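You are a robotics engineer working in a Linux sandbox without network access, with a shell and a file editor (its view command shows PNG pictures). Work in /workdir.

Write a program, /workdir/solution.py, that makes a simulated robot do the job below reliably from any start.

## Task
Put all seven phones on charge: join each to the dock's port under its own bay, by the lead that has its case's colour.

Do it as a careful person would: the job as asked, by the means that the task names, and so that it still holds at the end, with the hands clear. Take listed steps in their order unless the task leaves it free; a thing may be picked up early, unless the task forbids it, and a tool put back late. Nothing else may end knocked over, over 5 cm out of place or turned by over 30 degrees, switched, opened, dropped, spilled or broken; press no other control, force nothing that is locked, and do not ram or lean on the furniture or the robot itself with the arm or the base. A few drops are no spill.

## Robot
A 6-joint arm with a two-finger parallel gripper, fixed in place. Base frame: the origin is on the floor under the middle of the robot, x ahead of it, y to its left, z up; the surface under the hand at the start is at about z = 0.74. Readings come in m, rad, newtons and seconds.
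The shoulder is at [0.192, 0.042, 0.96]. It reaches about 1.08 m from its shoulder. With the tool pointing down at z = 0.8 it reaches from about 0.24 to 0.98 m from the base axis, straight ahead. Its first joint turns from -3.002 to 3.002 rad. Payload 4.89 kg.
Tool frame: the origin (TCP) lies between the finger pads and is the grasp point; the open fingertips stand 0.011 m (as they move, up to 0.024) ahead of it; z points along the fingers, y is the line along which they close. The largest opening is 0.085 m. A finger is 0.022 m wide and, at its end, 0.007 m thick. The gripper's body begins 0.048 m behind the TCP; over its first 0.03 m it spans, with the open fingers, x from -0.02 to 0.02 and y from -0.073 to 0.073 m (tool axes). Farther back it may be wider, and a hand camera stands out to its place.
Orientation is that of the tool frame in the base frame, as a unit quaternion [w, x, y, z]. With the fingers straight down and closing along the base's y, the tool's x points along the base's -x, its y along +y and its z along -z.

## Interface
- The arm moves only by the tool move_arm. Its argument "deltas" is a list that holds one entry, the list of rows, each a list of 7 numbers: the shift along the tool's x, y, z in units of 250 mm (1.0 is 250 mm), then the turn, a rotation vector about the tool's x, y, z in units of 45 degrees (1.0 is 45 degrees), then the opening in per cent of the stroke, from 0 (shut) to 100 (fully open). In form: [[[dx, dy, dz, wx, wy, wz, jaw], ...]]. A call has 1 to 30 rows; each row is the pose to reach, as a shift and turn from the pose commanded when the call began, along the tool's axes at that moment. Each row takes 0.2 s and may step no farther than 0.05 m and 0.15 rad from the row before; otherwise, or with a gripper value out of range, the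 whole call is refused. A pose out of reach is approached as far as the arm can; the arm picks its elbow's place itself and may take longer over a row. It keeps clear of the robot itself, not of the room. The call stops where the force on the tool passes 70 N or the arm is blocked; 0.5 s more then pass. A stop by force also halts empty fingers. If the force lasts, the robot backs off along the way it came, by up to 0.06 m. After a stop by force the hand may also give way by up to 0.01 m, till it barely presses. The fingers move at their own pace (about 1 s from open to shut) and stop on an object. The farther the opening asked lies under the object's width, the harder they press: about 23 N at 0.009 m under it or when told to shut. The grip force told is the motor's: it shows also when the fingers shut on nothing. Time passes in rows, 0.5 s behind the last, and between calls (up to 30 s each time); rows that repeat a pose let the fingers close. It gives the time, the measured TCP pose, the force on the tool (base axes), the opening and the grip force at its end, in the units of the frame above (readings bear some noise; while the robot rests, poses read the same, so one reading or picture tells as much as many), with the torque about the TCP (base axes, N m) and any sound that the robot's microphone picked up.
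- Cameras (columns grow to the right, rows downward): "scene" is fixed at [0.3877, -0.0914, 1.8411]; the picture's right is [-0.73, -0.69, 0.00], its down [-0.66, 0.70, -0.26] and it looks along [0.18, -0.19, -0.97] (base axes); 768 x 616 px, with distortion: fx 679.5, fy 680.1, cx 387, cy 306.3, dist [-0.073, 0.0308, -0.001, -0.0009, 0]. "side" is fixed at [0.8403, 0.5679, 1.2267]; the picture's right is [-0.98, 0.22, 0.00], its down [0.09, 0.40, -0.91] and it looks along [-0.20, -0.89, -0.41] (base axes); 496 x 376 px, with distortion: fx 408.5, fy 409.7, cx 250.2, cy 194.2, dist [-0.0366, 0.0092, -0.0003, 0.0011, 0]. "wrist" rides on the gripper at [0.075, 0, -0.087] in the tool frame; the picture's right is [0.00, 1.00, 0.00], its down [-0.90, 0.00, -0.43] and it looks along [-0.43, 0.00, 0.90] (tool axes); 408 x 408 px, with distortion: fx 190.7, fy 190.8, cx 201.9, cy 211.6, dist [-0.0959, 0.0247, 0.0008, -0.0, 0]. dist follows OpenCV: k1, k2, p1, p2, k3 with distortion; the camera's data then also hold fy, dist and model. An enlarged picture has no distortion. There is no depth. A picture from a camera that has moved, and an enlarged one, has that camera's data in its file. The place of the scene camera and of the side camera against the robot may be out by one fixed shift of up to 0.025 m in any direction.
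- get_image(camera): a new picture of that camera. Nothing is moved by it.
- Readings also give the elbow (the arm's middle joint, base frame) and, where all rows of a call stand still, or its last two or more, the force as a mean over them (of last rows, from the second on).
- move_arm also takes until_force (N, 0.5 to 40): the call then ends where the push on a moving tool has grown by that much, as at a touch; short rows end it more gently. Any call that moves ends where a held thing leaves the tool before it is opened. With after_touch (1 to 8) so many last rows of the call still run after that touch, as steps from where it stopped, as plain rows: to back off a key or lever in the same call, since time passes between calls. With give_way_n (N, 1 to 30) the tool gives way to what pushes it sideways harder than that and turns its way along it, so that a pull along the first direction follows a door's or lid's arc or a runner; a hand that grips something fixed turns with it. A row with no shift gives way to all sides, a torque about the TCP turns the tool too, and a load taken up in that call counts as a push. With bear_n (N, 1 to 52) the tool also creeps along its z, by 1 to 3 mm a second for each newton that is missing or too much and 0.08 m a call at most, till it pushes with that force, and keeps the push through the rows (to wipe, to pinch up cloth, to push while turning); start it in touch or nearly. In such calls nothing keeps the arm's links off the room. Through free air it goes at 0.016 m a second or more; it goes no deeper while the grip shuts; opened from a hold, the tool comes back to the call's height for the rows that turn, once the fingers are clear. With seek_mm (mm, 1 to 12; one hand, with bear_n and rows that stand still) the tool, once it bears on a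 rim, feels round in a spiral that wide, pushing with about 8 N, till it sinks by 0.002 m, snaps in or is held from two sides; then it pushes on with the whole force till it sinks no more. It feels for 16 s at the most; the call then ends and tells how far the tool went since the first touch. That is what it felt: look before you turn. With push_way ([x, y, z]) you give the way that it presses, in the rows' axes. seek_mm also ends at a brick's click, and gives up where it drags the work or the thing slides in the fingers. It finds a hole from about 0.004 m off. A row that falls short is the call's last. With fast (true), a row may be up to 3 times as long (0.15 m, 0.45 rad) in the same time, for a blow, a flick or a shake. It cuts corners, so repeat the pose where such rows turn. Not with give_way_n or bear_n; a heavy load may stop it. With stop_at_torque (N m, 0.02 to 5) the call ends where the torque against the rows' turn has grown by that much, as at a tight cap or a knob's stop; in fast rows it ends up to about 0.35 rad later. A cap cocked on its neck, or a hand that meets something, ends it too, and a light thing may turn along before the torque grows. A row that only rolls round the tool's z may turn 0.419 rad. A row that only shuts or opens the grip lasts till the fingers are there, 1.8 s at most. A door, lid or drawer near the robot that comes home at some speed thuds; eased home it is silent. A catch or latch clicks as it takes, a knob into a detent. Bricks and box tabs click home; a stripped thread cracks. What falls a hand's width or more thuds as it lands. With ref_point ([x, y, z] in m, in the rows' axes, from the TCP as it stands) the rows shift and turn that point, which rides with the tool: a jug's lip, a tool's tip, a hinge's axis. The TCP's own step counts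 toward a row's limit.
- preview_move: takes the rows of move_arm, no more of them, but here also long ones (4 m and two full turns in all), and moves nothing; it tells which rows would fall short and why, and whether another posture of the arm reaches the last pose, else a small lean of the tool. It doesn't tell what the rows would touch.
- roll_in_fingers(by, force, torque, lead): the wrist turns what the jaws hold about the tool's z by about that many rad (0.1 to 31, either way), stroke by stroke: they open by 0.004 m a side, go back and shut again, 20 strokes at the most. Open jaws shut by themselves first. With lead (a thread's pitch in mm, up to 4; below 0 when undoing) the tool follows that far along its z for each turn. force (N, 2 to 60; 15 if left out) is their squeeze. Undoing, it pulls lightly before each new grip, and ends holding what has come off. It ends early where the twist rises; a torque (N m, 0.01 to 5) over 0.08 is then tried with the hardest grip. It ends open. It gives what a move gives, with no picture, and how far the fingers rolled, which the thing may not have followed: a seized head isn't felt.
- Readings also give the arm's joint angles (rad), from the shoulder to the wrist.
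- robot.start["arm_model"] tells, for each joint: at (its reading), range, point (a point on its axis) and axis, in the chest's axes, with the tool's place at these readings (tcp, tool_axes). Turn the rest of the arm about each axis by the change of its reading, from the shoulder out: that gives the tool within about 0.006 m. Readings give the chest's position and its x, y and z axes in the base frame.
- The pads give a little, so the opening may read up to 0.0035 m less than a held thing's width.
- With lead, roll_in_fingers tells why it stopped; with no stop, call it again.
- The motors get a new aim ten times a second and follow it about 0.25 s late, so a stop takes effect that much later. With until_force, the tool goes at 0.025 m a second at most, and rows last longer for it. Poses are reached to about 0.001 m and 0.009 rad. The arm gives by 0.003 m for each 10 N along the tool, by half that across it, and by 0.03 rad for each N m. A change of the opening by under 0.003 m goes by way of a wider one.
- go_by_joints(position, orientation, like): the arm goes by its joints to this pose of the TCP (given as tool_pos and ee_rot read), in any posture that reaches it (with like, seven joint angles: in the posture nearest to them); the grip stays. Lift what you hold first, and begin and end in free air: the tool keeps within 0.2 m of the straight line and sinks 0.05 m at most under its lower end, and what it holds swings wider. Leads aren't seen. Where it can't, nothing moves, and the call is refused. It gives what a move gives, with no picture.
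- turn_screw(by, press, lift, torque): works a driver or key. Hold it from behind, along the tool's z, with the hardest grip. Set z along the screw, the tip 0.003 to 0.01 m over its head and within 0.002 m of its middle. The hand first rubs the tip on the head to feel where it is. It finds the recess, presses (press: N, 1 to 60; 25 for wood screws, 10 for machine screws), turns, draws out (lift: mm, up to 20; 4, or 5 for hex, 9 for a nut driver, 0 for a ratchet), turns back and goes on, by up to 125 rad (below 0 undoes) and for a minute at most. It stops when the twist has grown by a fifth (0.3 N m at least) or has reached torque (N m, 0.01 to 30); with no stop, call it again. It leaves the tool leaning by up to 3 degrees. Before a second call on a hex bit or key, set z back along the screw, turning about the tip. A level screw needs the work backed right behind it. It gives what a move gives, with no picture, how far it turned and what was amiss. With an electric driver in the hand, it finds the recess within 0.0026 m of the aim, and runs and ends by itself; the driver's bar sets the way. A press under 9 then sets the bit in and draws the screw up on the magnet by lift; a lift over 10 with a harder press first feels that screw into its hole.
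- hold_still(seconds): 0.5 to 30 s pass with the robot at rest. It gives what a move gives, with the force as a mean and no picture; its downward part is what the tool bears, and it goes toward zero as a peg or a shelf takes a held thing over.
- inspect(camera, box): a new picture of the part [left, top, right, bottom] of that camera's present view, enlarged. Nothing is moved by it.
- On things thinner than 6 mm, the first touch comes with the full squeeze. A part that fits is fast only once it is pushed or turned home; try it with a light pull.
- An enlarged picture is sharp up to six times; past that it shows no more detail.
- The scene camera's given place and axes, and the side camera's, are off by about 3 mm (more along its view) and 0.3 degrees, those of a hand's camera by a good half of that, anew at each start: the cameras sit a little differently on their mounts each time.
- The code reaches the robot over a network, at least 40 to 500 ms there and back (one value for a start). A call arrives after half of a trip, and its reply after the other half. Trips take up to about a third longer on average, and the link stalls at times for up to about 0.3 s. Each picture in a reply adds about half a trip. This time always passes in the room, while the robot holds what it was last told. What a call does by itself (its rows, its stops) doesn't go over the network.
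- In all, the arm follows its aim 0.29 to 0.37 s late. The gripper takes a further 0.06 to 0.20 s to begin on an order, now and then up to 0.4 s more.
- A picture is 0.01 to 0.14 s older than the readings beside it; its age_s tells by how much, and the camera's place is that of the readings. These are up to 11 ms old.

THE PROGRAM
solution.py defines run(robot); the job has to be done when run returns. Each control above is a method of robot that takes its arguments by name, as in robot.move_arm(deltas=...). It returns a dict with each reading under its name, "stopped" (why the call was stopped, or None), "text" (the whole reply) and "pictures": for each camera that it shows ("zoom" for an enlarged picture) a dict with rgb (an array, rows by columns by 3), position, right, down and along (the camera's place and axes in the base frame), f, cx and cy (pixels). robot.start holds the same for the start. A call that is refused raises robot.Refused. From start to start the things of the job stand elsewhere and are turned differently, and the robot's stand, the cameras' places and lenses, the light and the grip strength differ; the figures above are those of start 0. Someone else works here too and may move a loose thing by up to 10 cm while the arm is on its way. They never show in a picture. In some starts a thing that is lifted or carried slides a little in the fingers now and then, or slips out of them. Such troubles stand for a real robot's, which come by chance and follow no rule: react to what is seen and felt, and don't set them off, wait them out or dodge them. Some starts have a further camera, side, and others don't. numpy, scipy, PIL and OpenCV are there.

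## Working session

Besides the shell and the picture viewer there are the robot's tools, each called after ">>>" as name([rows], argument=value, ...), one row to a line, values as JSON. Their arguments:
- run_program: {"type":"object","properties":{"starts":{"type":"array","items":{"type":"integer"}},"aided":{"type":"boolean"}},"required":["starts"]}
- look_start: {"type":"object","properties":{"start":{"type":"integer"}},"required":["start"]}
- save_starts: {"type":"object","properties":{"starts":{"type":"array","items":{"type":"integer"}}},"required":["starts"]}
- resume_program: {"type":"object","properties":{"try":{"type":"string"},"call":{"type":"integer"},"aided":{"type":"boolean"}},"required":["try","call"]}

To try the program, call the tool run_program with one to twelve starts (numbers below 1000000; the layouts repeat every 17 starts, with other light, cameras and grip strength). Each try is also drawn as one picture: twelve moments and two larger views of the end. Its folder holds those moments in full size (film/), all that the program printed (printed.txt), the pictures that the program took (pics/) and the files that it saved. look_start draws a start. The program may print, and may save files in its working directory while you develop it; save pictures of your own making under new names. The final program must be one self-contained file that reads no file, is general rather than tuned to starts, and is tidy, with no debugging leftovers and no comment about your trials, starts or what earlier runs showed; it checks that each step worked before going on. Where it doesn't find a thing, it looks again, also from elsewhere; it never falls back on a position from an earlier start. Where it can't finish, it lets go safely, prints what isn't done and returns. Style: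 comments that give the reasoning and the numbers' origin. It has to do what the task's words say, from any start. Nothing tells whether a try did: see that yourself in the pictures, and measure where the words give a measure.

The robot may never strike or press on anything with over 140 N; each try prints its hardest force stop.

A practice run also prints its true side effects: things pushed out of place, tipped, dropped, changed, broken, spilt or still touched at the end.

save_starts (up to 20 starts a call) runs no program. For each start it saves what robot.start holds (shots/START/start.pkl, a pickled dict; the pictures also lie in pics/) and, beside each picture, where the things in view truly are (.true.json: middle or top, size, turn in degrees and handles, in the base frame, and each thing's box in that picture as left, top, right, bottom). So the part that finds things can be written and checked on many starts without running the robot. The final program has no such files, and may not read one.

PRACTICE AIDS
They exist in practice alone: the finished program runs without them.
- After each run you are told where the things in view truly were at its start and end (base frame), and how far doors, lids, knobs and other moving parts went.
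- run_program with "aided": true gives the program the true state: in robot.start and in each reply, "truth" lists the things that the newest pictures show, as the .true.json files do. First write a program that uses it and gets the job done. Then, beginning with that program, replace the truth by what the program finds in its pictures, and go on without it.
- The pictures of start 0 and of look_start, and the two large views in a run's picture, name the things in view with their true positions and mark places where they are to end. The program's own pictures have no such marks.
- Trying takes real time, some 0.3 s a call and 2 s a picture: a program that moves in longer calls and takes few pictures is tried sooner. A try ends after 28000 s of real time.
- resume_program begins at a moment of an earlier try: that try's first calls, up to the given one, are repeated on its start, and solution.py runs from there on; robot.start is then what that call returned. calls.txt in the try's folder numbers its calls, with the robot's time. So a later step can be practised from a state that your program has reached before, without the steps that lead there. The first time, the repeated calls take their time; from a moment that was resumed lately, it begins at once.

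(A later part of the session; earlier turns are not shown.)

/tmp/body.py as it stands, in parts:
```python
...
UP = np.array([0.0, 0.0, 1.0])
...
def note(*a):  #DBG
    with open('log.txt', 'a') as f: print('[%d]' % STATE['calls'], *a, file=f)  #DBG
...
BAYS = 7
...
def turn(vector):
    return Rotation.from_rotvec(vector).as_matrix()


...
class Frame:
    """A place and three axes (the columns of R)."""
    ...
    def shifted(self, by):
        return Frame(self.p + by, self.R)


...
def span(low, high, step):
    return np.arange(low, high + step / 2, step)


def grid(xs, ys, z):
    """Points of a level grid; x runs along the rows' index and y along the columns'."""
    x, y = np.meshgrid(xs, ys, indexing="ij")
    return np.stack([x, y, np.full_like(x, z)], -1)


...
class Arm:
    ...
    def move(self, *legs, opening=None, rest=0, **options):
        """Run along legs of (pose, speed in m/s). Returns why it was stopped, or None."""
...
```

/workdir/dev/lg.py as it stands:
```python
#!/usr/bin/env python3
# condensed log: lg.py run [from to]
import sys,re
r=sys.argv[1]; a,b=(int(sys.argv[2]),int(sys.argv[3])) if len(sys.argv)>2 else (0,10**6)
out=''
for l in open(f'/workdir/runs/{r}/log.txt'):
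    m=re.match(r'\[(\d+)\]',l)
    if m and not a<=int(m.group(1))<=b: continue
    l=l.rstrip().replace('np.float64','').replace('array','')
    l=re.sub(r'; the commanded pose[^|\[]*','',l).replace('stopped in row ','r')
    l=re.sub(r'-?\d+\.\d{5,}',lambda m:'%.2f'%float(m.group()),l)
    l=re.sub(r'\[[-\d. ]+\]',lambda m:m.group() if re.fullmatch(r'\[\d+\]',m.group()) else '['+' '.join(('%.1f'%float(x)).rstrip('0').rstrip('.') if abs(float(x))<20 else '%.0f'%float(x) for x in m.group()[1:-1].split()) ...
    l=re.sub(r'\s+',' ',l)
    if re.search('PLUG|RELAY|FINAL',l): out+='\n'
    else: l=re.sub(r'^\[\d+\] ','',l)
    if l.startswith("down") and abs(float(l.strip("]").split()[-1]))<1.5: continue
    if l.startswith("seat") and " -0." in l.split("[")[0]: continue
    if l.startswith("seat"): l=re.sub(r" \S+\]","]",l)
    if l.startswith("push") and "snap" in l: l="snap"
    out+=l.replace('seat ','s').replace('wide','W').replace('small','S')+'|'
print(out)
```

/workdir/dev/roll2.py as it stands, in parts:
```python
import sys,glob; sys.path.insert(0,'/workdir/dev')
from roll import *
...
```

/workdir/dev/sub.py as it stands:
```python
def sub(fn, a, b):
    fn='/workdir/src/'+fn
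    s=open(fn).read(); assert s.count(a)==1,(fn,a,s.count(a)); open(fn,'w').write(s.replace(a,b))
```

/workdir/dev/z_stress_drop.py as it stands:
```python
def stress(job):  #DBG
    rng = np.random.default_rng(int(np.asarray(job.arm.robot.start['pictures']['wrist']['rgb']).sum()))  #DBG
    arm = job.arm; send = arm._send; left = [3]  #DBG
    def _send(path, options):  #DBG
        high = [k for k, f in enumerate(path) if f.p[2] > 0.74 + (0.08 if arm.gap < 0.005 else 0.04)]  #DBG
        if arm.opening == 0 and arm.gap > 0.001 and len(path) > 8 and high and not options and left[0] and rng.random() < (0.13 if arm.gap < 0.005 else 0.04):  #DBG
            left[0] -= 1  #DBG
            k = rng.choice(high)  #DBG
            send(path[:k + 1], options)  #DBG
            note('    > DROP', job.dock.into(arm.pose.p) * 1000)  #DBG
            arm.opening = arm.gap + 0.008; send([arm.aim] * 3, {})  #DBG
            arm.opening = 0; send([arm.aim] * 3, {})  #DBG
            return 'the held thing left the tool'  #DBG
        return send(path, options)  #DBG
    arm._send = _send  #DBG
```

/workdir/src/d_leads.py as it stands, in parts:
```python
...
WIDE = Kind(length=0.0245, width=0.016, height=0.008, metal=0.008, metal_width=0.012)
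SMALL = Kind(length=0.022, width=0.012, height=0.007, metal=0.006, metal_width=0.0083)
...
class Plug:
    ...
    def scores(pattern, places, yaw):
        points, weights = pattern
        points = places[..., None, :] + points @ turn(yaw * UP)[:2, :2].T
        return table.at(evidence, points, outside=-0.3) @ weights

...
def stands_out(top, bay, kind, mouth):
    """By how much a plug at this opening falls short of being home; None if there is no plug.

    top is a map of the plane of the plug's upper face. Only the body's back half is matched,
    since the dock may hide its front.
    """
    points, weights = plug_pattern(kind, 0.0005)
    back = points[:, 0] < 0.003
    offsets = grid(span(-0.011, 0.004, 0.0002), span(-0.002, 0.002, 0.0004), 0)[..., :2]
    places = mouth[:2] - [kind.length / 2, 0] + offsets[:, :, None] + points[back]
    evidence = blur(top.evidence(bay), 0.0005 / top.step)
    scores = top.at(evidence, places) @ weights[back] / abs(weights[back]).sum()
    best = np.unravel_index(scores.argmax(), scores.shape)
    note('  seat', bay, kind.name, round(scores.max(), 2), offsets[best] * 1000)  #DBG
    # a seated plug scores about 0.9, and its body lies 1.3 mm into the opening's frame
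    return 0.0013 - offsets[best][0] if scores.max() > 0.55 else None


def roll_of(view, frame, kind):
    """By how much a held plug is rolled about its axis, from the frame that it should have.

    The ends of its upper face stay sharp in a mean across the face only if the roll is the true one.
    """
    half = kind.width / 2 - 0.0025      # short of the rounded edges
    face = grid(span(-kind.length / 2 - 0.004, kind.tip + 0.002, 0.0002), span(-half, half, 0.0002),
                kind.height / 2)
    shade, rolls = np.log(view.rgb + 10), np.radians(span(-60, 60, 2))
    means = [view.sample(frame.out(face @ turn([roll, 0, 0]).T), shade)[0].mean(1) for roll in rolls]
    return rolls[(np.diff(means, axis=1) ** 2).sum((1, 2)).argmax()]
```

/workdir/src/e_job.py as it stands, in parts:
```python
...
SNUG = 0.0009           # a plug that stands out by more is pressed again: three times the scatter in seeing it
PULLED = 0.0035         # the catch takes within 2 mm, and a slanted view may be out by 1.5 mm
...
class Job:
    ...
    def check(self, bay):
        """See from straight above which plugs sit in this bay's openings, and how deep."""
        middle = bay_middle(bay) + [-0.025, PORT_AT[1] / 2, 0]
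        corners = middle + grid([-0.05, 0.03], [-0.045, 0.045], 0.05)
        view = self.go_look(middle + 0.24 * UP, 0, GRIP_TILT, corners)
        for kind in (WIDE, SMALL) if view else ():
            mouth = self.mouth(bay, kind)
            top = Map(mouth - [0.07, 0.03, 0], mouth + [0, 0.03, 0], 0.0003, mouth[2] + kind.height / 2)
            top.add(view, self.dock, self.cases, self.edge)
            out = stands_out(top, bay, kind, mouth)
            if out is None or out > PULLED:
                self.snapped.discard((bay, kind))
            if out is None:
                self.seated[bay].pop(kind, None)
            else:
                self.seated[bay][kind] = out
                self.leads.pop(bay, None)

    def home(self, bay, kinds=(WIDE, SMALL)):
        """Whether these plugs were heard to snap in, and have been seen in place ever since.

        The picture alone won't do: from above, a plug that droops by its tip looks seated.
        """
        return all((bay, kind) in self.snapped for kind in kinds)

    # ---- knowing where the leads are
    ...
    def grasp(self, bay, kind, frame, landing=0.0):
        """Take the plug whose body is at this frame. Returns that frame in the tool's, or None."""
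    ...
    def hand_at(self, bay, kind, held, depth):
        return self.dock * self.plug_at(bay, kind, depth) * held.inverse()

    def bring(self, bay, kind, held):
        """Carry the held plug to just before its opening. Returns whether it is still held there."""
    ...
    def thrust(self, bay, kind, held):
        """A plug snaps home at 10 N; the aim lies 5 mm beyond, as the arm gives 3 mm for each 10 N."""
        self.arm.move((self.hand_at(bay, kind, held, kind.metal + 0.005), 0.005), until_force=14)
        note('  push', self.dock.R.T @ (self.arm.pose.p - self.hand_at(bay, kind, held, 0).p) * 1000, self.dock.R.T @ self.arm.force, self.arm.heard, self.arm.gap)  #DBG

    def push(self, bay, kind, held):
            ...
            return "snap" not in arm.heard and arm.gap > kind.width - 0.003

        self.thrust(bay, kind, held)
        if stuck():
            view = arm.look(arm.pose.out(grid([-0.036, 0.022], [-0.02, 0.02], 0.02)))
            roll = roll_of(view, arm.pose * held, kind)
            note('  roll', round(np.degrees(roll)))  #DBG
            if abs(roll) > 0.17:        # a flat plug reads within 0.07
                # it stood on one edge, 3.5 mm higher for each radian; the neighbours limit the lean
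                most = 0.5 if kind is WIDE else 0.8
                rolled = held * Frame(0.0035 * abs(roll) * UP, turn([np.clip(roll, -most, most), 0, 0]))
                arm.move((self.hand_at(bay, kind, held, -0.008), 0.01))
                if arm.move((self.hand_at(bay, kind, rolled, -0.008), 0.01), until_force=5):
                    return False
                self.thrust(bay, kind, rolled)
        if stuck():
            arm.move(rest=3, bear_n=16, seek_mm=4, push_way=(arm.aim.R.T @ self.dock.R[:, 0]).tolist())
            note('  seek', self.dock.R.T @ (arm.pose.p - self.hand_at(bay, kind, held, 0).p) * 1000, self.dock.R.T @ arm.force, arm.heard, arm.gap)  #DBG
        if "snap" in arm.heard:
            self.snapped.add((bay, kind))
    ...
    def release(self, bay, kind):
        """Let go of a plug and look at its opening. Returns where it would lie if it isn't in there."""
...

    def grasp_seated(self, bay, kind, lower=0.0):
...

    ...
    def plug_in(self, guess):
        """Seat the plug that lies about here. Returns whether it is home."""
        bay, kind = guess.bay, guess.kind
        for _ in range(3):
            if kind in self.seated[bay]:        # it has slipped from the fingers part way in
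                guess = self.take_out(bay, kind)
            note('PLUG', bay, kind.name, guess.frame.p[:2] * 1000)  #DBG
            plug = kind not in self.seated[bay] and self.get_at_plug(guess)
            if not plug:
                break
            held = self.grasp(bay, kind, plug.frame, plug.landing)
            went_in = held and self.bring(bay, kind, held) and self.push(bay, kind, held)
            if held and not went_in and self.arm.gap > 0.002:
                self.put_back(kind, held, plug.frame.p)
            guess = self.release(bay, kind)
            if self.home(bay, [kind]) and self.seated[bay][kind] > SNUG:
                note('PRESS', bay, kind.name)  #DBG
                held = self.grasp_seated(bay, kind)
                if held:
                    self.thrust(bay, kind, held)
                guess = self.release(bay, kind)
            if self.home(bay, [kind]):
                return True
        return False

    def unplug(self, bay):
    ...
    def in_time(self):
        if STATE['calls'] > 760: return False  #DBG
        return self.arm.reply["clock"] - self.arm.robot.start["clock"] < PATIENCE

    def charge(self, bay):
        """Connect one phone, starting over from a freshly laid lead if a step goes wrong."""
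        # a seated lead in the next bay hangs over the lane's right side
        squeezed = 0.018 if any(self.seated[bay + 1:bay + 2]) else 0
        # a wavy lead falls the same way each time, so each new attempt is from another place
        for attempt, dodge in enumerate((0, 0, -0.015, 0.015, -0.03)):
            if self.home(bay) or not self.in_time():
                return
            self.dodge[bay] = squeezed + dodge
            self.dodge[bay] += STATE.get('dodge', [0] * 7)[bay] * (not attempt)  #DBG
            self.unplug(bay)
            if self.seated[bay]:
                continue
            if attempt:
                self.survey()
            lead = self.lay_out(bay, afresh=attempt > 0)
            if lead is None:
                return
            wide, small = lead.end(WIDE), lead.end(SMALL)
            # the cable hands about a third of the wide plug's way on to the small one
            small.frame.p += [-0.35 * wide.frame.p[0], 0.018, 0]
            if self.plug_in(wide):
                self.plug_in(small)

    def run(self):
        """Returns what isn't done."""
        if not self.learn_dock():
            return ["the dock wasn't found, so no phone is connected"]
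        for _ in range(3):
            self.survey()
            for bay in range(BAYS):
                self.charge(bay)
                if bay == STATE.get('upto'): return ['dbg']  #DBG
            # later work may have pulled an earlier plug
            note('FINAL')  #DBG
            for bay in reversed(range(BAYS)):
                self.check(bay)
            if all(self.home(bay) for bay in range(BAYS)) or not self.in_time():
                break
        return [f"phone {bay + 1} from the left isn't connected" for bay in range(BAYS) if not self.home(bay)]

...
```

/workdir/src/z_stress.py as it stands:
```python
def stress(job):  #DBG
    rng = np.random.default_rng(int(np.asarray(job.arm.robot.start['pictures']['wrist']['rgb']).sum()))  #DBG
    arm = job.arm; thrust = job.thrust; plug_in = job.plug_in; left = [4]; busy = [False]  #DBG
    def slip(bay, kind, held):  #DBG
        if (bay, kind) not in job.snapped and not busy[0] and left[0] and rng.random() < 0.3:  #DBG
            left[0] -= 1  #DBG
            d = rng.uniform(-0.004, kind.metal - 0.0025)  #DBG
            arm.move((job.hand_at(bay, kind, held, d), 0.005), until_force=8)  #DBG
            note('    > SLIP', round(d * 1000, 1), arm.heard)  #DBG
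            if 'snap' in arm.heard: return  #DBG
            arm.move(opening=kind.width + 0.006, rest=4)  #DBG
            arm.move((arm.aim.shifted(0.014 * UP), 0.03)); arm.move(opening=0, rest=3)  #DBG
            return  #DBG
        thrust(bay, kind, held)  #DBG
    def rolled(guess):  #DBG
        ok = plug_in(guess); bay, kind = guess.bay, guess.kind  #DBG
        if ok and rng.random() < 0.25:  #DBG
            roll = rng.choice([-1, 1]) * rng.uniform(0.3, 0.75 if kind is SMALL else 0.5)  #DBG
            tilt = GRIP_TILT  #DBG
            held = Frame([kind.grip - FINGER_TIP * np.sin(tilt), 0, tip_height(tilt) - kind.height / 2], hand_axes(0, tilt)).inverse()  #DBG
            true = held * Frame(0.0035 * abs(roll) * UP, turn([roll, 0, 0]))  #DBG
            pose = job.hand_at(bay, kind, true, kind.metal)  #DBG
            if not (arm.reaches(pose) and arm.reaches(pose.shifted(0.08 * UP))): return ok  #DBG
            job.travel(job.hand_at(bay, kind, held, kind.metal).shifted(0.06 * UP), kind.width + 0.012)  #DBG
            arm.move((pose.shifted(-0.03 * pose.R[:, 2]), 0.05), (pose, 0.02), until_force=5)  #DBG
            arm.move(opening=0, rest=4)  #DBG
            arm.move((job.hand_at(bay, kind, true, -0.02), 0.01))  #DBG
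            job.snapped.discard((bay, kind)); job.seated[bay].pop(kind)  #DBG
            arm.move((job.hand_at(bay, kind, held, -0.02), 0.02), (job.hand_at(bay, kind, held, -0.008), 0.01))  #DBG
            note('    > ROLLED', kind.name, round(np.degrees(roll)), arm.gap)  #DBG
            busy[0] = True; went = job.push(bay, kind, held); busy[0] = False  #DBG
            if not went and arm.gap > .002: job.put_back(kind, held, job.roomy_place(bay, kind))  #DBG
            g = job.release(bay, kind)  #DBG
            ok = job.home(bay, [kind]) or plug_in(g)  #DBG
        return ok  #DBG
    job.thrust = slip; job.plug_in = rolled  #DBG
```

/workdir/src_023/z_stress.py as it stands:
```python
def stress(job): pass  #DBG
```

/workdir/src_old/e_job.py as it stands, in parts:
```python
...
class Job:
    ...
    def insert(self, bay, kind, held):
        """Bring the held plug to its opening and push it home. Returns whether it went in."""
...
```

```bash
cd /workdir && for s in 256 257 258 264 267; do echo "=== $s"; python3 dev/lg.py 032_start$s | grep -v "FINAL" | grep "SLIP\|roll\|ROLLED S" | sed 's/|room [^|]*//g; s/plug [^|]*|//; s/> None | pop | [^|]*|//' | cut -c1-270 ; done
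```

```text
=== 256
[168] PLUG 2 S [-57 94]|grip 0.0124 5|> SLIP 2.5|s2 W 0.92 [1]|s2 S 0.81 [-1.4]|
[191] PLUG 2 S [-50 104]|grip 0.0123 5|push [0.7 -0.3 -1.1] [-1.7 0.6 0.2] 0.0123|roll 0|> r3: it sank and bears again, or is held from two sides| snap | [-5.8 5.8 0] []|seek [8 0.2 -2.9] [-8.2 0 0] snap 0.0123|s2 W 0.92 [1]|s2 S 0.91 [1.6]|> r6: the held thing left the
[298] PLUG 2 W [-137 15.2]|grip 0.0159 5|push [-15.1 1 0.3] [-4.5 0.1 2] 0.0159|roll 0|seek [-13 4.9 9.8] [-7.9 -0.1 1.9] 0.0159|s2 W 0.47 [3.8]|
[325] PLUG 2 W [-149 16.3]|grip 0.0161 5|> SLIP 5.3|s2 W 0.37 [-11]|
[383] PLUG 2 W [-119 3.4]|grip 0.0161 5|> SLIP 5.3|s2 W 0.92 [-4.4]|
[406] PLUG 2 W [-80 58]|grip 0.0165 5|> SLIP -1.0|s2 W 0.69 [-10]|
[525] PLUG 4 S [-55 -82]|grip 0.0124 5|snap|s4 W 0.91 [1.4]|s4 S 0.91 [1.8]|> ROLLED S 34 0.0127|push [5.3 -0 0.6] [-0.5 0.3 1.2] 0.0127|roll 20|push [4.3 0.4 0.5] [-1.1 0.7 0.9] 0.0127|seek [6.5 7.2 0.3] [-8 0.6 0.6] 0.0127|s4 W 0.52 [-6.8]|s4 S 0.75 [-11]|
=== 257
[69] PLUG 0 W [-92 192]|grip 0.0161 5|> SLIP -3.0|s0 W 0.55 [-3]|
[103] PLUG 0 S [-61 277]|grip 0.0125 5|> SLIP 1.2|s0 W 0.92 [1.2]|s0 S 0.8 [-1.8]|
[126] PLUG 0 S [-52 279]|grip 0.0124 5|push [0.8 0.6 -0.4] [-2.5 -0.4 0.3] 0.0124|roll 0|> r3: it sank and bears again, or is held from two sides| snap | [-6.2 5.4 -0.3] []|seek [8.4 1.2 -2.7] [-8.2 -0.5 -0.3] snap 0.0124|s0 W 0.92 [1]|s0 S 0.91 [1.2]|
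[228] PLUG 2 S [-89 87]|slid -12 [-0 0.1 1.2]|grip 0.0122 5|> SLIP 1.2|s2 W 0.91 [1]|s2 S 0.91 [-3.6]|
[280] PLUG 3 W [-95 -71]|grip 0.0157 5|snap|s3 W 0.91 [1]|> ROLLED W 28 0.0162|push [0.1 0.1 -1.1] [-1.3 0 -1.1] 0.0162|roll 0|seek [0.2 0.5 -1] [-7.9 0 -0.6] 0.0162|
[363] PLUG 4 W [-97 -152]|grip 0.0158 5|snap|s4 W 0.91 [0.8]|> ROLLED W 27 0.0163|push [-0.7 0.4 0.1] [-1.7 -1 -0.4] 0.0163|roll 0|seek [0.1 -0.5 -1] [-7.9 -0.3 0.1] 0.0163|
[399] PLUG 4 S [-53 -65]|grip 0.0123 5|> SLIP 2.8|s4 W 0.91 [1]|s4 S 0.72 [-1.4]|
[422] PLUG 4 S [-51 -74]|grip 0.0123 5|push [0.8 0.1 -0.6] [-1.8 -0.1 0.2] 0.0123|roll 0|> r3: it sank and bears again, or is held from two sides| snap | [-5.6 5.6 0.1] []|seek [8.2 0.9 -2.2] [-7.9 -0 0.1] snap 0.0123|s4 W 0.91 [1]|s4 S 0.91 [1]|> r8: the held thing lef
[505] PLUG 4 S [-61 -92]|grip 0.0124 5|push [0.5 0.3 -1.1] [-3 -1.1 -0.2] 0.0124|roll 0|> r3: it sank and bears again, or is held from two sides| snap | [-6 5.3 -0.1] []|seek [8.2 0.2 -1.9] [-8 -0.5 -0.1] snap 0.0124|s4 W 0.91 [0.6]|s4 S 0.91 [1]|
[584] PLUG 6 W [-94 -347]|grip 0.016 5|push [6.8 0.2 -0.6] [5 1.3 -2] 0.016|roll 0|> r3: it sank and bears again, or is held from two sides| snap | [-5.3 6.5 1.1] []|seek [9.9 0 0.4] [-8.3 0.8 1.1] snap 0.016|s6 W 0.91 [0.6]|s6 S 0.17 [-11]|
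=== 258
[66] PLUG 0 W [-91 196]|grip 0.0162 5|> SLIP 3.7|s0 W 0.55 [4]|
[89] PLUG 0 W [-79 234]|grip 0.016 5|> SLIP -1.9|s0 W 0.77 [-9.8]|
[110] PLUG 0 W [-40 233]|grip 0.0161 5|snap|s0 W 0.92 [1.2]|> ROLLED W 26 0.0162|push [-0.8 -0.7 -1] [-3.7 -0.8 -0.3] 0.0162|roll 28|snap|s0 W 0.92 [1]|
[160] PLUG 1 W [-89 104]|grip 0.0161 5|> SLIP 0.4|s1 W 0.61 [-0.8]|s1 S 0.04 [-11]|
[181] PLUG 1 W [-40 146]|fetch 0.0158|plug 0.93 [(0.72)] [-69 148] 1|grip 0.0157 5|> SLIP 5.2|s1 W 0.92 [-3.8]|
[213] PLUG 1 W [-80 146]|grip 0.0157 5|push [7.2 0.2 -0.7] [5.3 0.6 -2] 0.0157|roll 0|> r3: it sank and bears again, or is held from two sides| snap | [-6.5 5.1 0.1] []|seek [10.2 -0.1 0.4] [-8.2 -1 0.1] snap 0.0157|s1 W 0.92 [1]|
[370] PLUG 4 S [-64 -70]|grip 0.0123 5|snap|s4 W 0.91 [1]|s4 S 0.91 [1.2]|> ROLLED S -18 0.0129|push [6.8 0.3 -1.6] [-12 -0.3 2.4] 0.0129|roll -12|push [6.8 -1.2 -1.8] [-13 -0.1 -0.9] 0.0129|seek [6.5 -3.6 4.2] [-8.2 -0.9 -1] 0.0129|s4 W 0.47 [-8.4]|s4 S 0.78 [-11]|
[454] PLUG 5 S [-64 -162]|grip 0.0127 5|snap|s5 W 0.91 [1]|s5 S 0.91 [1.6]|> r8: the held thing left the tool| | [-0.3 1.1 3.4] []|> ROLLED S 37 0.0002|push [-7.2 1.7 3.2] [1.1 0.8 5.3] 0.0002|s5 W 0.71 [-1.8]|s5 S 0.85 [-10.2]|
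=== 264
[90] PLUG 1 W [-98 88]|grip 0.016 5|> SLIP -3.9|s1 W 0.53 [-11]|
[104] PLUG 1 W [-40 146]|fetch 0.0028|plug 0.92 [(0.72)] [-69 145] 1|slid -4 [0.1 0.3 1.7]|grip 0.016 5|> SLIP 0.1|s1 W 0.79 [-10]|
[211] PLUG 2 S [-64 109]|grip 0.0123 5|> SLIP 1.6|s2 W 0.92 [1.4]|s2 S 0.79 [-1.2]|
[234] PLUG 2 S [-51 102]|grip 0.0123 5|push [1.3 0.3 -0.1] [-2.8 0.6 -0.4] 0.0123|roll 0|> r3: it sank and bears again, or is held from two sides| snap | [-5.5 5.7 0.5] []|seek [7.9 1.5 -3.4] [-7.9 0.1 0.5] snap 0.0123|s2 W 0.92 [1.4]|s2 S 0.91 [1.4]|EXAMINE 3 -0.03 161
[279] PLUG 3 S [-62 15]|grip 0.0124 5|> SLIP 1.5|s3 W 0.88 [1.4]|s3 S 0.78 [-1.4]|
[302] PLUG 3 S [-51 13.8]|grip 0.0123 5|push [1.3 -0.5 -0.8] [-1.8 -0.6 -0.6] 0.0123|roll -58|push [1.2 -0.1 -0.9] [-2.4 0.7 -0.7] 0.0123|seek [2.1 -15.3 -4.3] [-7.9 -0.1 -0.3] 0.0123|s3 W 0.87 [1.4]|
[320] PLUG 3 S [-48 14.2]|grip 0.0123 5|push [1.4 0.8 -0.8] [-1.1 0.9 0.5] 0.0123|roll 0|> r3: it sank and bears again, or is held from two sides| snap | [-5.4 6.6 -0.5] []|seek [9.3 -0.1 -2.4] [-8.5 0.8 -0.5] snap 0.0123|s3 W 0.86 [1.2]|s3 S 0.89 [1.6]|
[414] PLUG 5 W [-88 -243]|grip 0.016 5|snap|s5 W 0.91 [1.4]|> ROLLED W 23 0.0166|push [0.1 0.3 -1.1] [-2.3 0.7 -1.5] 0.0165|roll 22|push [5.9 0.7 0.2] [3.7 -0.1 -2.4] 0.0165|> r3: it sank and bears again, or is held from two sides| snap | [-4 6.7 0.9] []|seek [9 8 -2] [
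[440] PLUG 5 S [-57 -169]|grip 0.0126 5|snap|s5 W 0.91 [1]|s5 S 0.91 [1.6]|> ROLLED S -28 0.0126|push [5.8 -1.8 4.3] [-1.6 1.3 2.5] 0.0126|roll -24|s5 W 0.4 [-11]|s5 S 0.71 [-11]|
[512] PLUG 6 W [-91 -334]|grip 0.0158 5|push [6.9 0 -0.5] [3 -0.7 -1.5] 0.0158|roll 0|> r3: it sank and bears again, or is held from two sides| snap | [-6 5.3 -0.3] []|seek [10.7 0.7 0.5] [-7.9 -0.5 -0.3] snap 0.0158|s6 W 0.91 [1]|
[525] PLUG 6 S [-57 -256]|grip 0.0124 5|snap|s6 W 0.91 [1]|s6 S 0.91 [1.8]|> r11: the held thing left the tool| | [0.2 0.9 1.1] []|> ROLLED S -33 0.0|push [2.3 -0.4 3.4] [-1.3 0.3 5] 0.0|s6 W 0.9 [1]|s6 S 0.9 [-9]|
=== 267
[69] PLUG 0 W [-92 196]|grip 0.0159 5|snap|s0 W 0.91 [1]|> ROLLED W 26 0.0165|push [-0.7 0.8 -0.1] [-2.3 -0.3 0.4] 0.0165|roll 26|snap|s0 W 0.91 [1]|
[119] PLUG 1 W [-90 107]|grip 0.0163 5|> SLIP -2.1|s1 W 0.53 [-9.2]|
[144] PLUG 1 S [-60 188]|grip 0.0125 5|> SLIP 1.0|s1 W 0.92 [1]|s1 S 0.79 [-2.2]|
[167] PLUG 1 S [-52 190]|grip 0.0123 5|push [1.1 -0.2 -0.6] [-1.8 -0.1 -0.1] 0.0123|roll 0|> r3: it sank and bears again, or is held from two sides| snap | [-6.1 5.5 -0.4] []|seek [8.4 -0.1 -2.7] [-8.2 -0.4 -0.4] snap 0.0123|s1 W 0.92 [1]|s1 S 0.91 [1.2]|
[423] PLUG 2 W [-115 47]|grip 0.0161 5|> SLIP 1.7|s2 W 0.62 [4]|
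[547] PLUG 3 S [-63 13]|grip 0.0124 5|> SLIP 0.8|s3 W 0.88 [1.4]|s3 S 0.53 [0]|
[763] PLUG 2 S [-62 127]|fetch 0.0116|plug 0.92 [(0.76)] [-41 105] -17|grip 0.0128 5|push [1.2 -0.3 -1.1] [-2.5 -0.4 0.2] 0.0128|roll -32|push [4.8 0.4 -0.1] [1.9 -0.2 -0.5] 0.0125|> r3: it sank and bears again, or is held from two sides| snap | [-7.4 4.7 1.1] []|seek [
```

```bash
cd /workdir && cat > /tmp/edit2.py <<'EOF'
import sys; sys.path.insert(0,'/workdir/dev')
from sub import sub
sub('d_leads.py','''    face = grid(span(-kind.length / 2 - 0.004, kind.tip + 0.002, 0.0002), span(-half, half, 0.0002),
                kind.height / 2)
    shade, rolls = np.log(view.rgb + 10), np.radians(span(-60, 60, 2))
''','''    reach = kind.length / 2 + 0.004     # past the body's ends, but short of the opening's level frame
    face = grid(span(-reach, reach, 0.0002), span(-half, half, 0.0002), kind.height / 2)
    shade, rolls = np.log(view.rgb + 10), np.radians(span(-46, 46, 2))
''')
sub('d_leads.py','''    # a seated plug scores about 0.9, and its body lies 1.3 mm into the opening's frame
    return 0.0013 - offsets[best][0] if scores.max() > 0.55 else None''','''    # A seated plug scores about 0.9, a drooping one over 0.7, one on the table below mostly under 0.6.
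    # Home, the body lies 1.3 mm into the opening's frame.
    return 0.0013 - offsets[best][0] if scores.max() > 0.65 else None''')
sub('e_job.py','''            if out is None or out > PULLED:
                self.snapped.discard((bay, kind))
            if out is None:
                self.seated[bay].pop(kind, None)
            else:
                self.seated[bay][kind] = out
                self.leads.pop(bay, None)
''','''            if out is not None:
                self.seated[bay][kind] = out
                self.leads.pop(bay, None)
            elif self.tied(bay):
                self.seated[bay][kind] = np.inf
            else:
                self.seated[bay].pop(kind, None)
                self.snapped.discard((bay, kind))

    def tied(self, bay):
        """Whether the phone is on its lead, which must then be left alone: it would drag the phone along."""
        return (bay, SMALL) in self.snapped
''')
sub('e_job.py','''        """Whether these plugs were heard to snap in, and have been seen in place ever since.
''','''        """Whether these plugs were heard to snap in, and are seen to be in place.
''')
sub('e_job.py','''        return all((bay, kind) in self.snapped for kind in kinds)
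''','''        return all((bay, kind) in self.snapped and self.seated[bay][kind] < PULLED for kind in kinds)
''')
sub('e_job.py','''                # it stood on one edge, 3.5 mm higher for each radian; the neighbours limit the lean
                most = 0.5 if kind is WIDE else 0.8
                rolled = held * Frame(0.0035 * abs(roll) * UP, turn([np.clip(roll, -most, most), 0, 0]))
''','''                if kind is WIDE:        # down there, a greater lean would meet the neighbours' plugs
                    roll = np.clip(roll, -0.5, 0.5)
                # it stood on one edge, 3.5 mm higher for each radian
                rolled = held * Frame(0.0035 * abs(roll) * UP, turn([roll, 0, 0]))
''')
sub('e_job.py','''            if self.home(bay, [kind]) and self.seated[bay][kind] > SNUG:
                note('PRESS', bay, kind.name)  #DBG
                held = self.grasp_seated(bay, kind)
                if held:
                    self.thrust(bay, kind, held)
                guess = self.release(bay, kind)
            if self.home(bay, [kind]):
                return True
        return False
''','''            if (bay, kind) in self.snapped:
                if SNUG < self.seated[bay][kind] < np.inf:
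                    note('PRESS', bay, kind.name)  #DBG
                    held = self.grasp_seated(bay, kind)
                    if held:
                        self.thrust(bay, kind, held)
                    self.release(bay, kind)
                break
        return self.home(bay, [kind])
''')
sub('e_job.py','''            if self.home(bay) or not self.in_time():
                return
            self.dodge''','''            if self.tied(bay) or not self.in_time():
                return
            self.dodge''')
sub('e_job.py','''            if all(self.home(bay) for bay in range(BAYS)) or not self.in_time():''','''            if all(map(self.tied, range(BAYS))) or not self.in_time():''')
EOF
python3 /tmp/edit2.py && grep -n "def plug_in" -A34 src/e_job.py; grep -h "PRESS" runs/032*/log.txt | wc -l
```

```text
634:    def plug_in(self, guess):
635-        """Seat the plug that lies about here. Returns whether it is home."""
636-        bay, kind = guess.bay, guess.kind
637-        for _ in range(3):
638-            if kind in self.seated[bay]:        # it has slipped from the fingers part way in
639-                guess = self.take_out(bay, kind)
640-            note('PLUG', bay, kind.name, guess.frame.p[:2] * 1000)  #DBG
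641-            plug = kind not in self.seated[bay] and self.get_at_plug(guess)
642-            if not plug:
643-                break
644-            held = self.grasp(bay, kind, plug.frame, plug.landing)
645-            went_in = held and self.bring(bay, kind, held) and self.push(bay, kind, held)
646-            if held and not went_in and self.arm.gap > 0.002:
647-                self.put_back(kind, held, plug.frame.p)
648-            guess = self.release(bay, kind)
649-            if (bay, kind) in self.snapped:
650-                if SNUG < self.seated[bay][kind] < np.inf:
651-                    note('PRESS', bay, kind.name)  #DBG
652-                    held = self.grasp_seated(bay, kind)
653-                    if held:
654-                        self.thrust(bay, kind, held)
655-                    self.release(bay, kind)
656-                break
657-        return self.home(bay, [kind])
658-
659-    def unplug(self, bay):
660-        """Undo a half-done bay; the small plug goes first, as it stands in the hand's way to the wide one."""
661-        if SMALL in self.seated[bay]:
662-            self.take_out(bay, SMALL)
663-        if list(self.seated[bay]) == [WIDE]:
664-            self.take_out(bay, WIDE)
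665-
666-    # ---- all of it
667-
668-    def in_time(self):
2
```

```bash
cd /workdir && for d in runs/01[2-8]_* runs/02[23]_*; do n=$(grep -c "left the tool" $d/log.txt 2>/dev/null); [ "$n" != 0 ] && [ -n "$n" ] && { echo -n "$(basename $d): "; grep -B6 "left the tool" $d/log.txt | grep "RELAY\|PLUG\|left the tool\|pinch\|grip" | sed 's/\[[0-9]*\] *//; s/ from .*//; s/stopped in row//' | cut -c1-50 | tr '\n' ';' | cut -c1-260; echo; }; done; ls -d runs/01[2-8]_* runs/02[23]_* | wc -l
```

```text
017_start36: PLUG 2 small [-90.49  71.43];grip 0.0123 5;>  13: the held thing left the tool; the commanded;

023_start258: PLUG 3 small [-61.47  16.82];grip 0.0124 5;>  19: the held thing left the tool; the commanded;

023_start264: PLUG 0 wide [-94.98 195.85];grip 0.0161 5;>  13: the held thing left the tool; the commanded;

023_start267: PLUG 4 small [-84.37 -63.51];grip 0.0127 5;>  3: the held thing left the tool; the commanded ;

72
```

```bash
cd /workdir && python3 - <<'EOF'
s=open('/workdir/dev/z_stress_slip.py').read()
s=s.replace("if ok and rng.random() < 0.25:","if ok and kind is WIDE and rng.random() < 0.15:")
s=s.replace("left = [4]","left = [3]").replace("rng.random() < 0.3:","rng.random() < 0.2:")
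s=s.replace("    job.thrust = slip;","""    grasp = job.grasp; bring = job.bring
    def slid(bay, kind, frame, landing=0.0):
        held = grasp(bay, kind, frame, landing)
        if held and frame.p[2] < 0.006 and rng.random() < 0.2:
            d = rng.uniform([-0.005, 0, -0.004], [0.005, 0, 0.001]); a = rng.uniform(-0.25, 0.25)
            note('    > SLID', d * 1000, round(np.degrees(a)))
            held = held * Frame(-d, turn([0, a, 0]))
        return held
    def dropped(bay, kind, held):
        if rng.random() < 0.08:
            ahead = job.hand_at(bay, kind, held, -0.02); s = rng.uniform(0.3, 1)
            arm.move((arm.aim.shifted(0.01 * UP), 0.03), (Frame(arm.aim.p + s * (ahead.p - arm.aim.p), ahead.R).shifted(0.004 * UP), 0.06))
            note('    > SLIP carry', round(s, 2))
            arm.move(opening=kind.width + 0.008, rest=4); arm.move(opening=0, rest=3)
            return False
        return bring(bay, kind, held)
    job.grasp = slid; job.bring = dropped
    job.thrust = slip;""")
open('/workdir/dev/z_stress_slip2.py','w').write(s)
EOF
sed 's/$/  #DBG/' dev/z_stress_slip2.py > src/z_stress.py && sed -i "s/STATE\['calls'\] > 760/STATE['calls'] > 950/" src/e_job.py && ./build.sh
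```

```text
1618 solution.py
```

>>> run_program(starts=[258,264,267,256,265,269,270,271])

```text
start 258: the program ran to its end; ended at 1158 s after 434 calls; force stops 0; side effects: none; picture: runs/033_start258/film.png
truly, at the start (base frame, m): green charging lead middle [0.487, -0.12, 0.742]; green wide plug middle [0.535, -0.215, 0.744], turned -144.0 degrees; green small plug middle [0.558, -0.187, 0.743], turned -147.0 degrees; orange charging lead middle [0.693, -0.014, 0.742]; orange wide plug middle [0.748, -0.101, 0.744], turned -136.0 degrees; orange small plug middle [0.779, -0.07, 0.743], turned -136.0 degrees; purple charging lead middle [0.577, -0.128, 0.742]; purple wide plug middle [0.628, -0.218, 0.744], turned -139.0 degrees; purple small plug middle [0.661, -0.189, 0.743], turned -139.0 degrees; white charging lead middle [0.366, -0.266, 0.742]; white wide plug middle [0.408, -0.361, 0.744], turned -144.0 degrees; white small plug middle [0.443, -0.334, 0.743], turned -144.0 degrees; red charging lead middle [0.458, -0.196, 0.742]; red wide plug middle [0.496, -0.29, 0.744], turned -148.0 degrees; red small plug middle [0.516, -0.279, 0.743], turned -154.0 degrees; blue charging lead middle [0.198, -0.514, 0.742]
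truly, at the end (base frame, m): green charging lead middle [0.665, -0.094, 0.764]; green wide plug middle [0.721, -0.177, 0.764], turned -135.0 degrees; green small plug middle [0.741, -0.155, 0.799], turned -135.0 degrees; orange charging lead middle [0.602, -0.157, 0.765]; orange wide plug middle [0.659, -0.24, 0.764], turned -135.0 degrees; orange small plug middle [0.679, -0.218, 0.799], turned -135.0 degrees; purple charging lead middle [0.541, -0.218, 0.763]; purple wide plug middle [0.597, -0.302, 0.763], turned -135.0 degrees; purple small plug middle [0.617, -0.279, 0.799], turned -135.0 degrees; white charging lead middle [0.478, -0.282, 0.763]; white wide plug middle [0.534, -0.364, 0.764], turned -135.0 degrees; white small plug middle [0.555, -0.342, 0.799], turned -135.0 degrees; red charging lead middle [0.416, -0.343, 0.765]; red wide plug middle [0.472, -0.427, 0.764], turned -135.0 degrees; red small plug middle [0.492, -0.404, 0.799], turned -135.0 degrees; blue charging lead middle [0.354, -0.405, 0.765]
All seven phones are connected.
1333 66 {'calls': 434}

start 264: the program ran to its end; ended at 1351 s after 507 calls; force stops 0; side effects: none; picture: runs/033_start264/film.png
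truly, at the start (base frame, m): green charging lead middle [0.336, -0.389, 0.742]; green wide plug middle [0.41, -0.46, 0.744], turned -121.0 degrees; green small plug middle [0.433, -0.422, 0.743], turned -121.0 degrees; orange charging lead middle [0.696, -0.267, 0.742]; orange wide plug middle [0.717, -0.369, 0.744], turned -156.0 degrees; orange small plug middle [0.757, -0.351, 0.743], turned -156.0 degrees; purple charging lead middle [0.475, -0.369, 0.742]; purple wide plug middle [0.54, -0.449, 0.744], turned -128.0 degrees; purple small plug middle [0.567, -0.414, 0.743], turned -128.0 degrees; white charging lead middle [0.285, -0.491, 0.743]; white wide plug middle [0.305, -0.593, 0.744], turned -156.0 degrees; white small plug middle [0.344, -0.574, 0.743], turned -157.0 degrees; red charging lead middle [0.282, -0.46, 0.744]; red wide plug middle [0.362, -0.526, 0.744], turned -116.0 degrees; red small plug middle [0.382, -0.487, 0.743], turned -121.0 degrees; blue charging lead middle [0.09, -0.781, 0.742]
truly, at the end (base frame, m): green charging lead middle [0.557, -0.344, 0.762]; green wide plug middle [0.615, -0.425, 0.764], turned -135.0 degrees; green small plug middle [0.635, -0.403, 0.798], turned -135.0 degrees; orange charging lead middle [0.497, -0.403, 0.763]; orange wide plug middle [0.553, -0.487, 0.763], turned -135.0 degrees; orange small plug middle [0.573, -0.465, 0.799], turned -135.0 degrees; purple charging lead middle [0.435, -0.466, 0.765]; purple wide plug middle [0.491, -0.55, 0.764], turned -135.0 degrees; purple small plug middle [0.511, -0.527, 0.799], turned -135.0 degrees; white charging lead middle [0.373, -0.529, 0.764]; white wide plug middle [0.428, -0.612, 0.764], turned -135.0 degrees; white small plug middle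 [0.448, -0.59, 0.799], turned -135.0 degrees; red charging lead middle [0.309, -0.592, 0.764]; red wide plug middle [0.366, -0.674, 0.764], turned -135.0 degrees; red small plug middle [0.386, -0.652, 0.799], turned -135.0 degrees; blue charging lead middle [0.248, -0.653, 0.765]
All seven phones are connected.
1563 79 {'calls': 507}

start 267: the program ran to its end; ended at 984 s after 401 calls; force stops 0; side effects: none; picture: runs/033_start267/film.png
truly, at the start (base frame, m): green charging lead middle [0.484, -0.24, 0.742]; green wide plug middle [0.552, -0.318, 0.744], turned -126.0 degrees; green small plug middle [0.578, -0.282, 0.743], turned -126.0 degrees; orange charging lead middle [0.613, -0.135, 0.742]; orange wide plug middle [0.699, -0.192, 0.744], turned -111.0 degrees; orange small plug middle [0.715, -0.151, 0.743], turned -111.0 degrees; purple charging lead middle [0.605, -0.242, 0.742]; purple wide plug middle [0.686, -0.307, 0.744], turned -117.0 degrees; purple small plug middle [0.705, -0.268, 0.743], turned -117.0 degrees; white charging lead middle [0.351, -0.422, 0.742]; white wide plug middle [0.445, -0.464, 0.744], turned -102.0 degrees; white small plug middle [0.454, -0.421, 0.743], turned -102.0 degrees; red charging lead middle [0.444, -0.342, 0.742]; red wide plug middle [0.521, -0.412, 0.744], turned -120.0 degrees; red small plug middle [0.542, -0.373, 0.743], turned -120.0 degrees; blue charging lead middle [0.249, -0.568, 0.742]
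truly, at the end (base frame, m): green charging lead middle [0.701, -0.201, 0.764]; green wide plug middle [0.756, -0.284, 0.764], turned -135.0 degrees; green small plug middle [0.777, -0.261, 0.799], turned -135.0 degrees; orange charging lead middle [0.638, -0.262, 0.765]; orange wide plug middle [0.694, -0.346, 0.764], turned -135.0 degrees; orange small plug middle [0.715, -0.323, 0.799], turned -135.0 degrees; purple charging lead middle [0.574, -0.325, 0.768]; purple wide plug middle [0.632, -0.408, 0.764], turned -135.0 degrees; purple small plug middle [0.652, -0.386, 0.799], turned -135.0 degrees; white charging lead middle [0.514, -0.388, 0.764]; white wide plug middle [0.57, -0.47, 0.764], turned -135.0 degrees; white small plug middle [0.59, -0.448, 0.799], turned -135.0 degrees; red charging lead middle [0.449, -0.45, 0.767]; red wide plug middle [0.507, -0.533, 0.764], turned -135.0 degrees; red small plug middle [0.527, -0.51, 0.798], turned -135.0 degrees; blue charging lead middle [0.39, -0.511, 0.764]
All seven phones are connected.
1194 65 {'calls': 401}

start 256: the program ran to its end; ended at 1335 s after 503 calls; force stops 0; side effects: none; picture: runs/033_start256/film.png
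truly, at the start (base frame, m): green charging lead middle [0.498, -0.152, 0.742]; green wide plug middle [0.557, -0.237, 0.744], turned -133.0 degrees; green small plug middle [0.586, -0.204, 0.743], turned -133.0 degrees; orange charging lead middle [0.595, -0.017, 0.743]; orange wide plug middle [0.685, -0.067, 0.744], turned -107.0 degrees; orange small plug middle [0.699, -0.024, 0.743], turned -107.0 degrees; purple charging lead middle [0.593, -0.059, 0.743]; purple wide plug middle [0.615, -0.16, 0.744], turned -154.0 degrees; purple small plug middle [0.655, -0.142, 0.743], turned -154.0 degrees; white charging lead middle [0.339, -0.298, 0.742]; white wide plug middle [0.41, -0.373, 0.744], turned -124.0 degrees; white small plug middle [0.434, -0.336, 0.743], turned -124.0 degrees; red charging lead middle [0.434, -0.259, 0.742]; red wide plug middle [0.505, -0.334, 0.744], turned -124.0 degrees; red small plug middle [0.529, -0.298, 0.743], turned -124.0 degrees; blue charging lead middle [0.207, -0.428, 0.742]
truly, at the end (base frame, m): green charging lead middle [0.666, -0.094, 0.764]; green wide plug middle [0.721, -0.177, 0.764], turned -135.0 degrees; green small plug middle [0.741, -0.155, 0.799], turned -135.0 degrees; orange charging lead middle [0.602, -0.156, 0.768]; orange wide plug middle [0.659, -0.24, 0.764], turned -135.0 degrees; orange small plug middle [0.679, -0.217, 0.799], turned -135.0 degrees; purple charging lead middle [0.539, -0.22, 0.764]; purple wide plug middle [0.597, -0.302, 0.764], turned -135.0 degrees; purple small plug middle [0.617, -0.28, 0.799], turned -135.0 degrees; white charging lead middle [0.479, -0.281, 0.764]; white wide plug middle [0.535, -0.364, 0.764], turned -135.0 degrees; white small plug middle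 [0.555, -0.342, 0.799], turned -135.0 degrees; red charging lead middle [0.414, -0.345, 0.763]; red wide plug middle [0.472, -0.426, 0.763], turned -135.0 degrees; red small plug middle [0.492, -0.404, 0.799], turned -135.0 degrees; blue charging lead middle [0.354, -0.405, 0.765]
All seven phones are connected.
1615 76 {'calls': 503}

start 265: the program ran to its end; ended at 1144 s after 464 calls; force stops 0; side effects: none; picture: runs/033_start265/film.png
truly, at the start (base frame, m): green charging lead middle [0.618, -0.124, 0.742]; green wide plug middle [0.657, -0.22, 0.744], turned -146.0 degrees; green small plug middle [0.693, -0.195, 0.743], turned -146.0 degrees; orange charging lead middle [0.7, 0.003, 0.742]; orange wide plug middle [0.78, -0.062, 0.744], turned -117.0 degrees; orange small plug middle [0.8, -0.023, 0.743], turned -117.0 degrees; purple charging lead middle [0.741, -0.106, 0.742]; purple wide plug middle [0.833, -0.153, 0.744], turned -105.0 degrees; purple small plug middle [0.844, -0.111, 0.743], turned -105.0 degrees; white charging lead middle [0.475, -0.251, 0.743]; white wide plug middle [0.557, -0.314, 0.744], turned -115.0 degrees; white small plug middle [0.575, -0.274, 0.744], turned -116.0 degrees; red charging lead middle [0.55, -0.256, 0.742]; red wide plug middle [0.624, -0.328, 0.744], turned -122.0 degrees; red small plug middle [0.647, -0.291, 0.743], turned -122.0 degrees; blue charging lead middle [0.368, -0.408, 0.743]
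truly, at the end (base frame, m): green charging lead middle [0.806, -0.095, 0.764]; green wide plug middle [0.862, -0.177, 0.764], turned -135.0 degrees; green small plug middle [0.882, -0.155, 0.799], turned -135.0 degrees; orange charging lead middle [0.745, -0.156, 0.764]; orange wide plug middle [0.8, -0.24, 0.764], turned -135.0 degrees; orange small plug middle [0.82, -0.218, 0.799], turned -135.0 degrees; purple charging lead middle [0.682, -0.218, 0.765]; purple wide plug middle [0.738, -0.302, 0.764], turned -135.0 degrees; purple small plug middle [0.758, -0.28, 0.799], turned -135.0 degrees; white charging lead middle [0.62, -0.281, 0.765]; white wide plug middle [0.676, -0.364, 0.765], turned -135.0 degrees; white small plug middle [0.696, -0.342, 0.799], turned -135.0 degrees; red charging lead middle [0.557, -0.343, 0.768]; red wide plug middle [0.613, -0.427, 0.764], turned -135.0 degrees; red small plug middle [0.634, -0.404, 0.799], turned -135.0 degrees; blue charging lead middle [0.496, -0.405, 0.765]
All seven phones are connected.
1445 72 {'calls': 464}

start 269: the program ran to its end; ended at 1946 s after 710 calls; force stops 0; side effects: none; picture: runs/033_start269/film.png
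truly, at the start (base frame, m): green charging lead middle [0.639, -0.155, 0.742]; green wide plug middle [0.687, -0.246, 0.744], turned -140.0 degrees; green small plug middle [0.721, -0.217, 0.743], turned -140.0 degrees; orange charging lead middle [0.708, 0.006, 0.742]; orange wide plug middle [0.773, -0.075, 0.744], turned -129.0 degrees; orange small plug middle [0.8, -0.041, 0.743], turned -129.0 degrees; purple charging lead middle [0.528, -0.105, 0.74]; purple wide plug middle [0.603, -0.181, 0.744], turned -125.0 degrees; purple small plug middle [0.619, -0.142, 0.744], turned -128.0 degrees; white charging lead middle [0.532, -0.301, 0.743]; white wide plug middle [0.582, -0.392, 0.744], turned -142.0 degrees; white small plug middle [0.613, -0.363, 0.744], turned -140.0 degrees; red charging lead middle [0.569, -0.273, 0.743]; red wide plug middle [0.648, -0.338, 0.744], turned -118.0 degrees; red small plug middle [0.67, -0.3, 0.743], turned -118.0 degrees; blue charging lead middle [0.365, -0.284, 0.742]
truly, at the end (base frame, m): green charging lead middle [0.806, -0.095, 0.762]; green wide plug middle [0.863, -0.177, 0.764], turned -135.0 degrees; green small plug middle [0.882, -0.155, 0.798], turned -135.0 degrees; orange charging lead middle [0.745, -0.155, 0.771]; orange wide plug middle [0.8, -0.24, 0.764], turned -135.0 degrees; orange small plug middle [0.821, -0.217, 0.799], turned -135.0 degrees; purple charging lead middle [0.682, -0.219, 0.764]; purple wide plug middle [0.738, -0.302, 0.764], turned -135.0 degrees; purple small plug middle [0.758, -0.28, 0.799], turned -135.0 degrees; white charging lead middle [0.62, -0.281, 0.764]; white wide plug middle [0.676, -0.364, 0.764], turned -135.0 degrees; white small plug middle [0.696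, -0.342, 0.799], turned -135.0 degrees; red charging lead middle [0.559, -0.342, 0.765]; red wide plug middle [0.614, -0.426, 0.764], turned -135.0 degrees; red small plug middle [0.633, -0.404, 0.799], turned -135.0 degrees; blue charging lead middle [0.496, -0.405, 0.764]
All seven phones are connected.
2386 102 {'calls': 710}

start 270: the program ran to its end; ended at 1190 s after 445 calls; force stops 0; side effects: none; picture: runs/033_start270/film.png
truly, at the start (base frame, m): green charging lead middle [0.677, -0.175, 0.742]; green wide plug middle [0.682, -0.278, 0.744], turned -164.0 degrees; green small plug middle [0.725, -0.266, 0.743], turned -164.0 degrees; orange charging lead middle [0.812, -0.098, 0.742]; orange wide plug middle [0.863, -0.187, 0.744], turned -138.0 degrees; orange small plug middle [0.896, -0.158, 0.743], turned -138.0 degrees; purple charging lead middle [0.716, -0.113, 0.742]; purple wide plug middle [0.753, -0.21, 0.744], turned -147.0 degrees; purple small plug middle [0.79, -0.186, 0.743], turned -147.0 degrees; white charging lead middle [0.505, -0.355, 0.742]; white wide plug middle [0.566, -0.438, 0.744], turned -131.0 degrees; white small plug middle [0.595, -0.405, 0.743], turned -131.0 degrees; red charging lead middle [0.562, -0.25, 0.742]; red wide plug middle [0.6, -0.346, 0.744], turned -146.0 degrees; red small plug middle [0.636, -0.322, 0.743], turned -146.0 degrees; blue charging lead middle [0.41, -0.493, 0.742]
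truly, at the end (base frame, m): green charging lead middle [0.807, -0.165, 0.764]; green wide plug middle [0.863, -0.248, 0.764], turned -135.0 degrees; green small plug middle [0.883, -0.226, 0.799], turned -135.0 degrees; orange charging lead middle [0.744, -0.227, 0.763]; orange wide plug middle [0.8, -0.31, 0.763], turned -135.0 degrees; orange small plug middle [0.82, -0.288, 0.799], turned -135.0 degrees; purple charging lead middle [0.682, -0.289, 0.764]; purple wide plug middle [0.738, -0.373, 0.764], turned -135.0 degrees; purple small plug middle [0.758, -0.35, 0.799], turned -135.0 degrees; white charging lead middle [0.62, -0.352, 0.764]; white wide plug middle [0.676, -0.435, 0.764], turned -135.0 degrees; white small plug middle [0.696, -0.413, 0.799], turned -135.0 degrees; red charging lead middle [0.559, -0.413, 0.764]; red wide plug middle [0.613, -0.497, 0.764], turned -135.0 degrees; red small plug middle [0.634, -0.475, 0.799], turned -135.0 degrees; blue charging lead middle [0.497, -0.475, 0.765]
All seven phones are connected.
1385 73 {'calls': 445}

start 271: the program ran to its end; ended at 1160 s after 430 calls; force stops 0; side effects: none; picture: runs/033_start271/film.png
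truly, at the start (base frame, m): green charging lead middle [0.563, -0.164, 0.742]; green wide plug middle [0.579, -0.262, 0.744], turned -167.0 degrees; green small plug middle [0.621, -0.252, 0.743], turned -167.0 degrees; orange charging lead middle [0.649, -0.034, 0.742]; orange wide plug middle [0.71, -0.118, 0.744], turned -132.0 degrees; orange small plug middle [0.739, -0.085, 0.743], turned -132.0 degrees; purple charging lead middle [0.581, -0.089, 0.742]; purple wide plug middle [0.612, -0.187, 0.744], turned -150.0 degrees; purple small plug middle [0.65, -0.166, 0.743], turned -150.0 degrees; white charging lead middle [0.413, -0.325, 0.743]; white wide plug middle [0.46, -0.418, 0.744], turned -141.0 degrees; white small plug middle [0.492, -0.388, 0.743], turned -143.0 degrees; red charging lead middle [0.404, -0.267, 0.743]; red wide plug middle [0.484, -0.33, 0.744], turned -116.0 degrees; red small plug middle [0.504, -0.293, 0.743], turned -117.0 degrees; blue charging lead middle [0.3, -0.48, 0.742]
truly, at the end (base frame, m): green charging lead middle [0.685, -0.155, 0.765]; green wide plug middle [0.756, -0.213, 0.764], turned -135.0 degrees; green small plug middle [0.776, -0.191, 0.799], turned -135.0 degrees; orange charging lead middle [0.637, -0.192, 0.766]; orange wide plug middle [0.694, -0.276, 0.764], turned -135.0 degrees; orange small plug middle [0.714, -0.253, 0.799], turned -135.0 degrees; purple charging lead middle [0.575, -0.254, 0.764]; purple wide plug middle [0.632, -0.338, 0.763], turned -135.0 degrees; purple small plug middle [0.652, -0.315, 0.799], turned -135.0 degrees; white charging lead middle [0.511, -0.321, 0.765]; white wide plug middle [0.57, -0.4, 0.764], turned -135.0 degrees; white small plug middle [0.59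, -0.377, 0.799], turned -135.0 degrees; red charging lead middle [0.45, -0.38, 0.765]; red wide plug middle [0.507, -0.462, 0.764], turned -135.0 degrees; red small plug middle [0.528, -0.44, 0.799], turned -135.0 degrees; blue charging lead middle [0.388, -0.441, 0.767]
All seven phones are connected.
1456 66 {'calls': 430}
```

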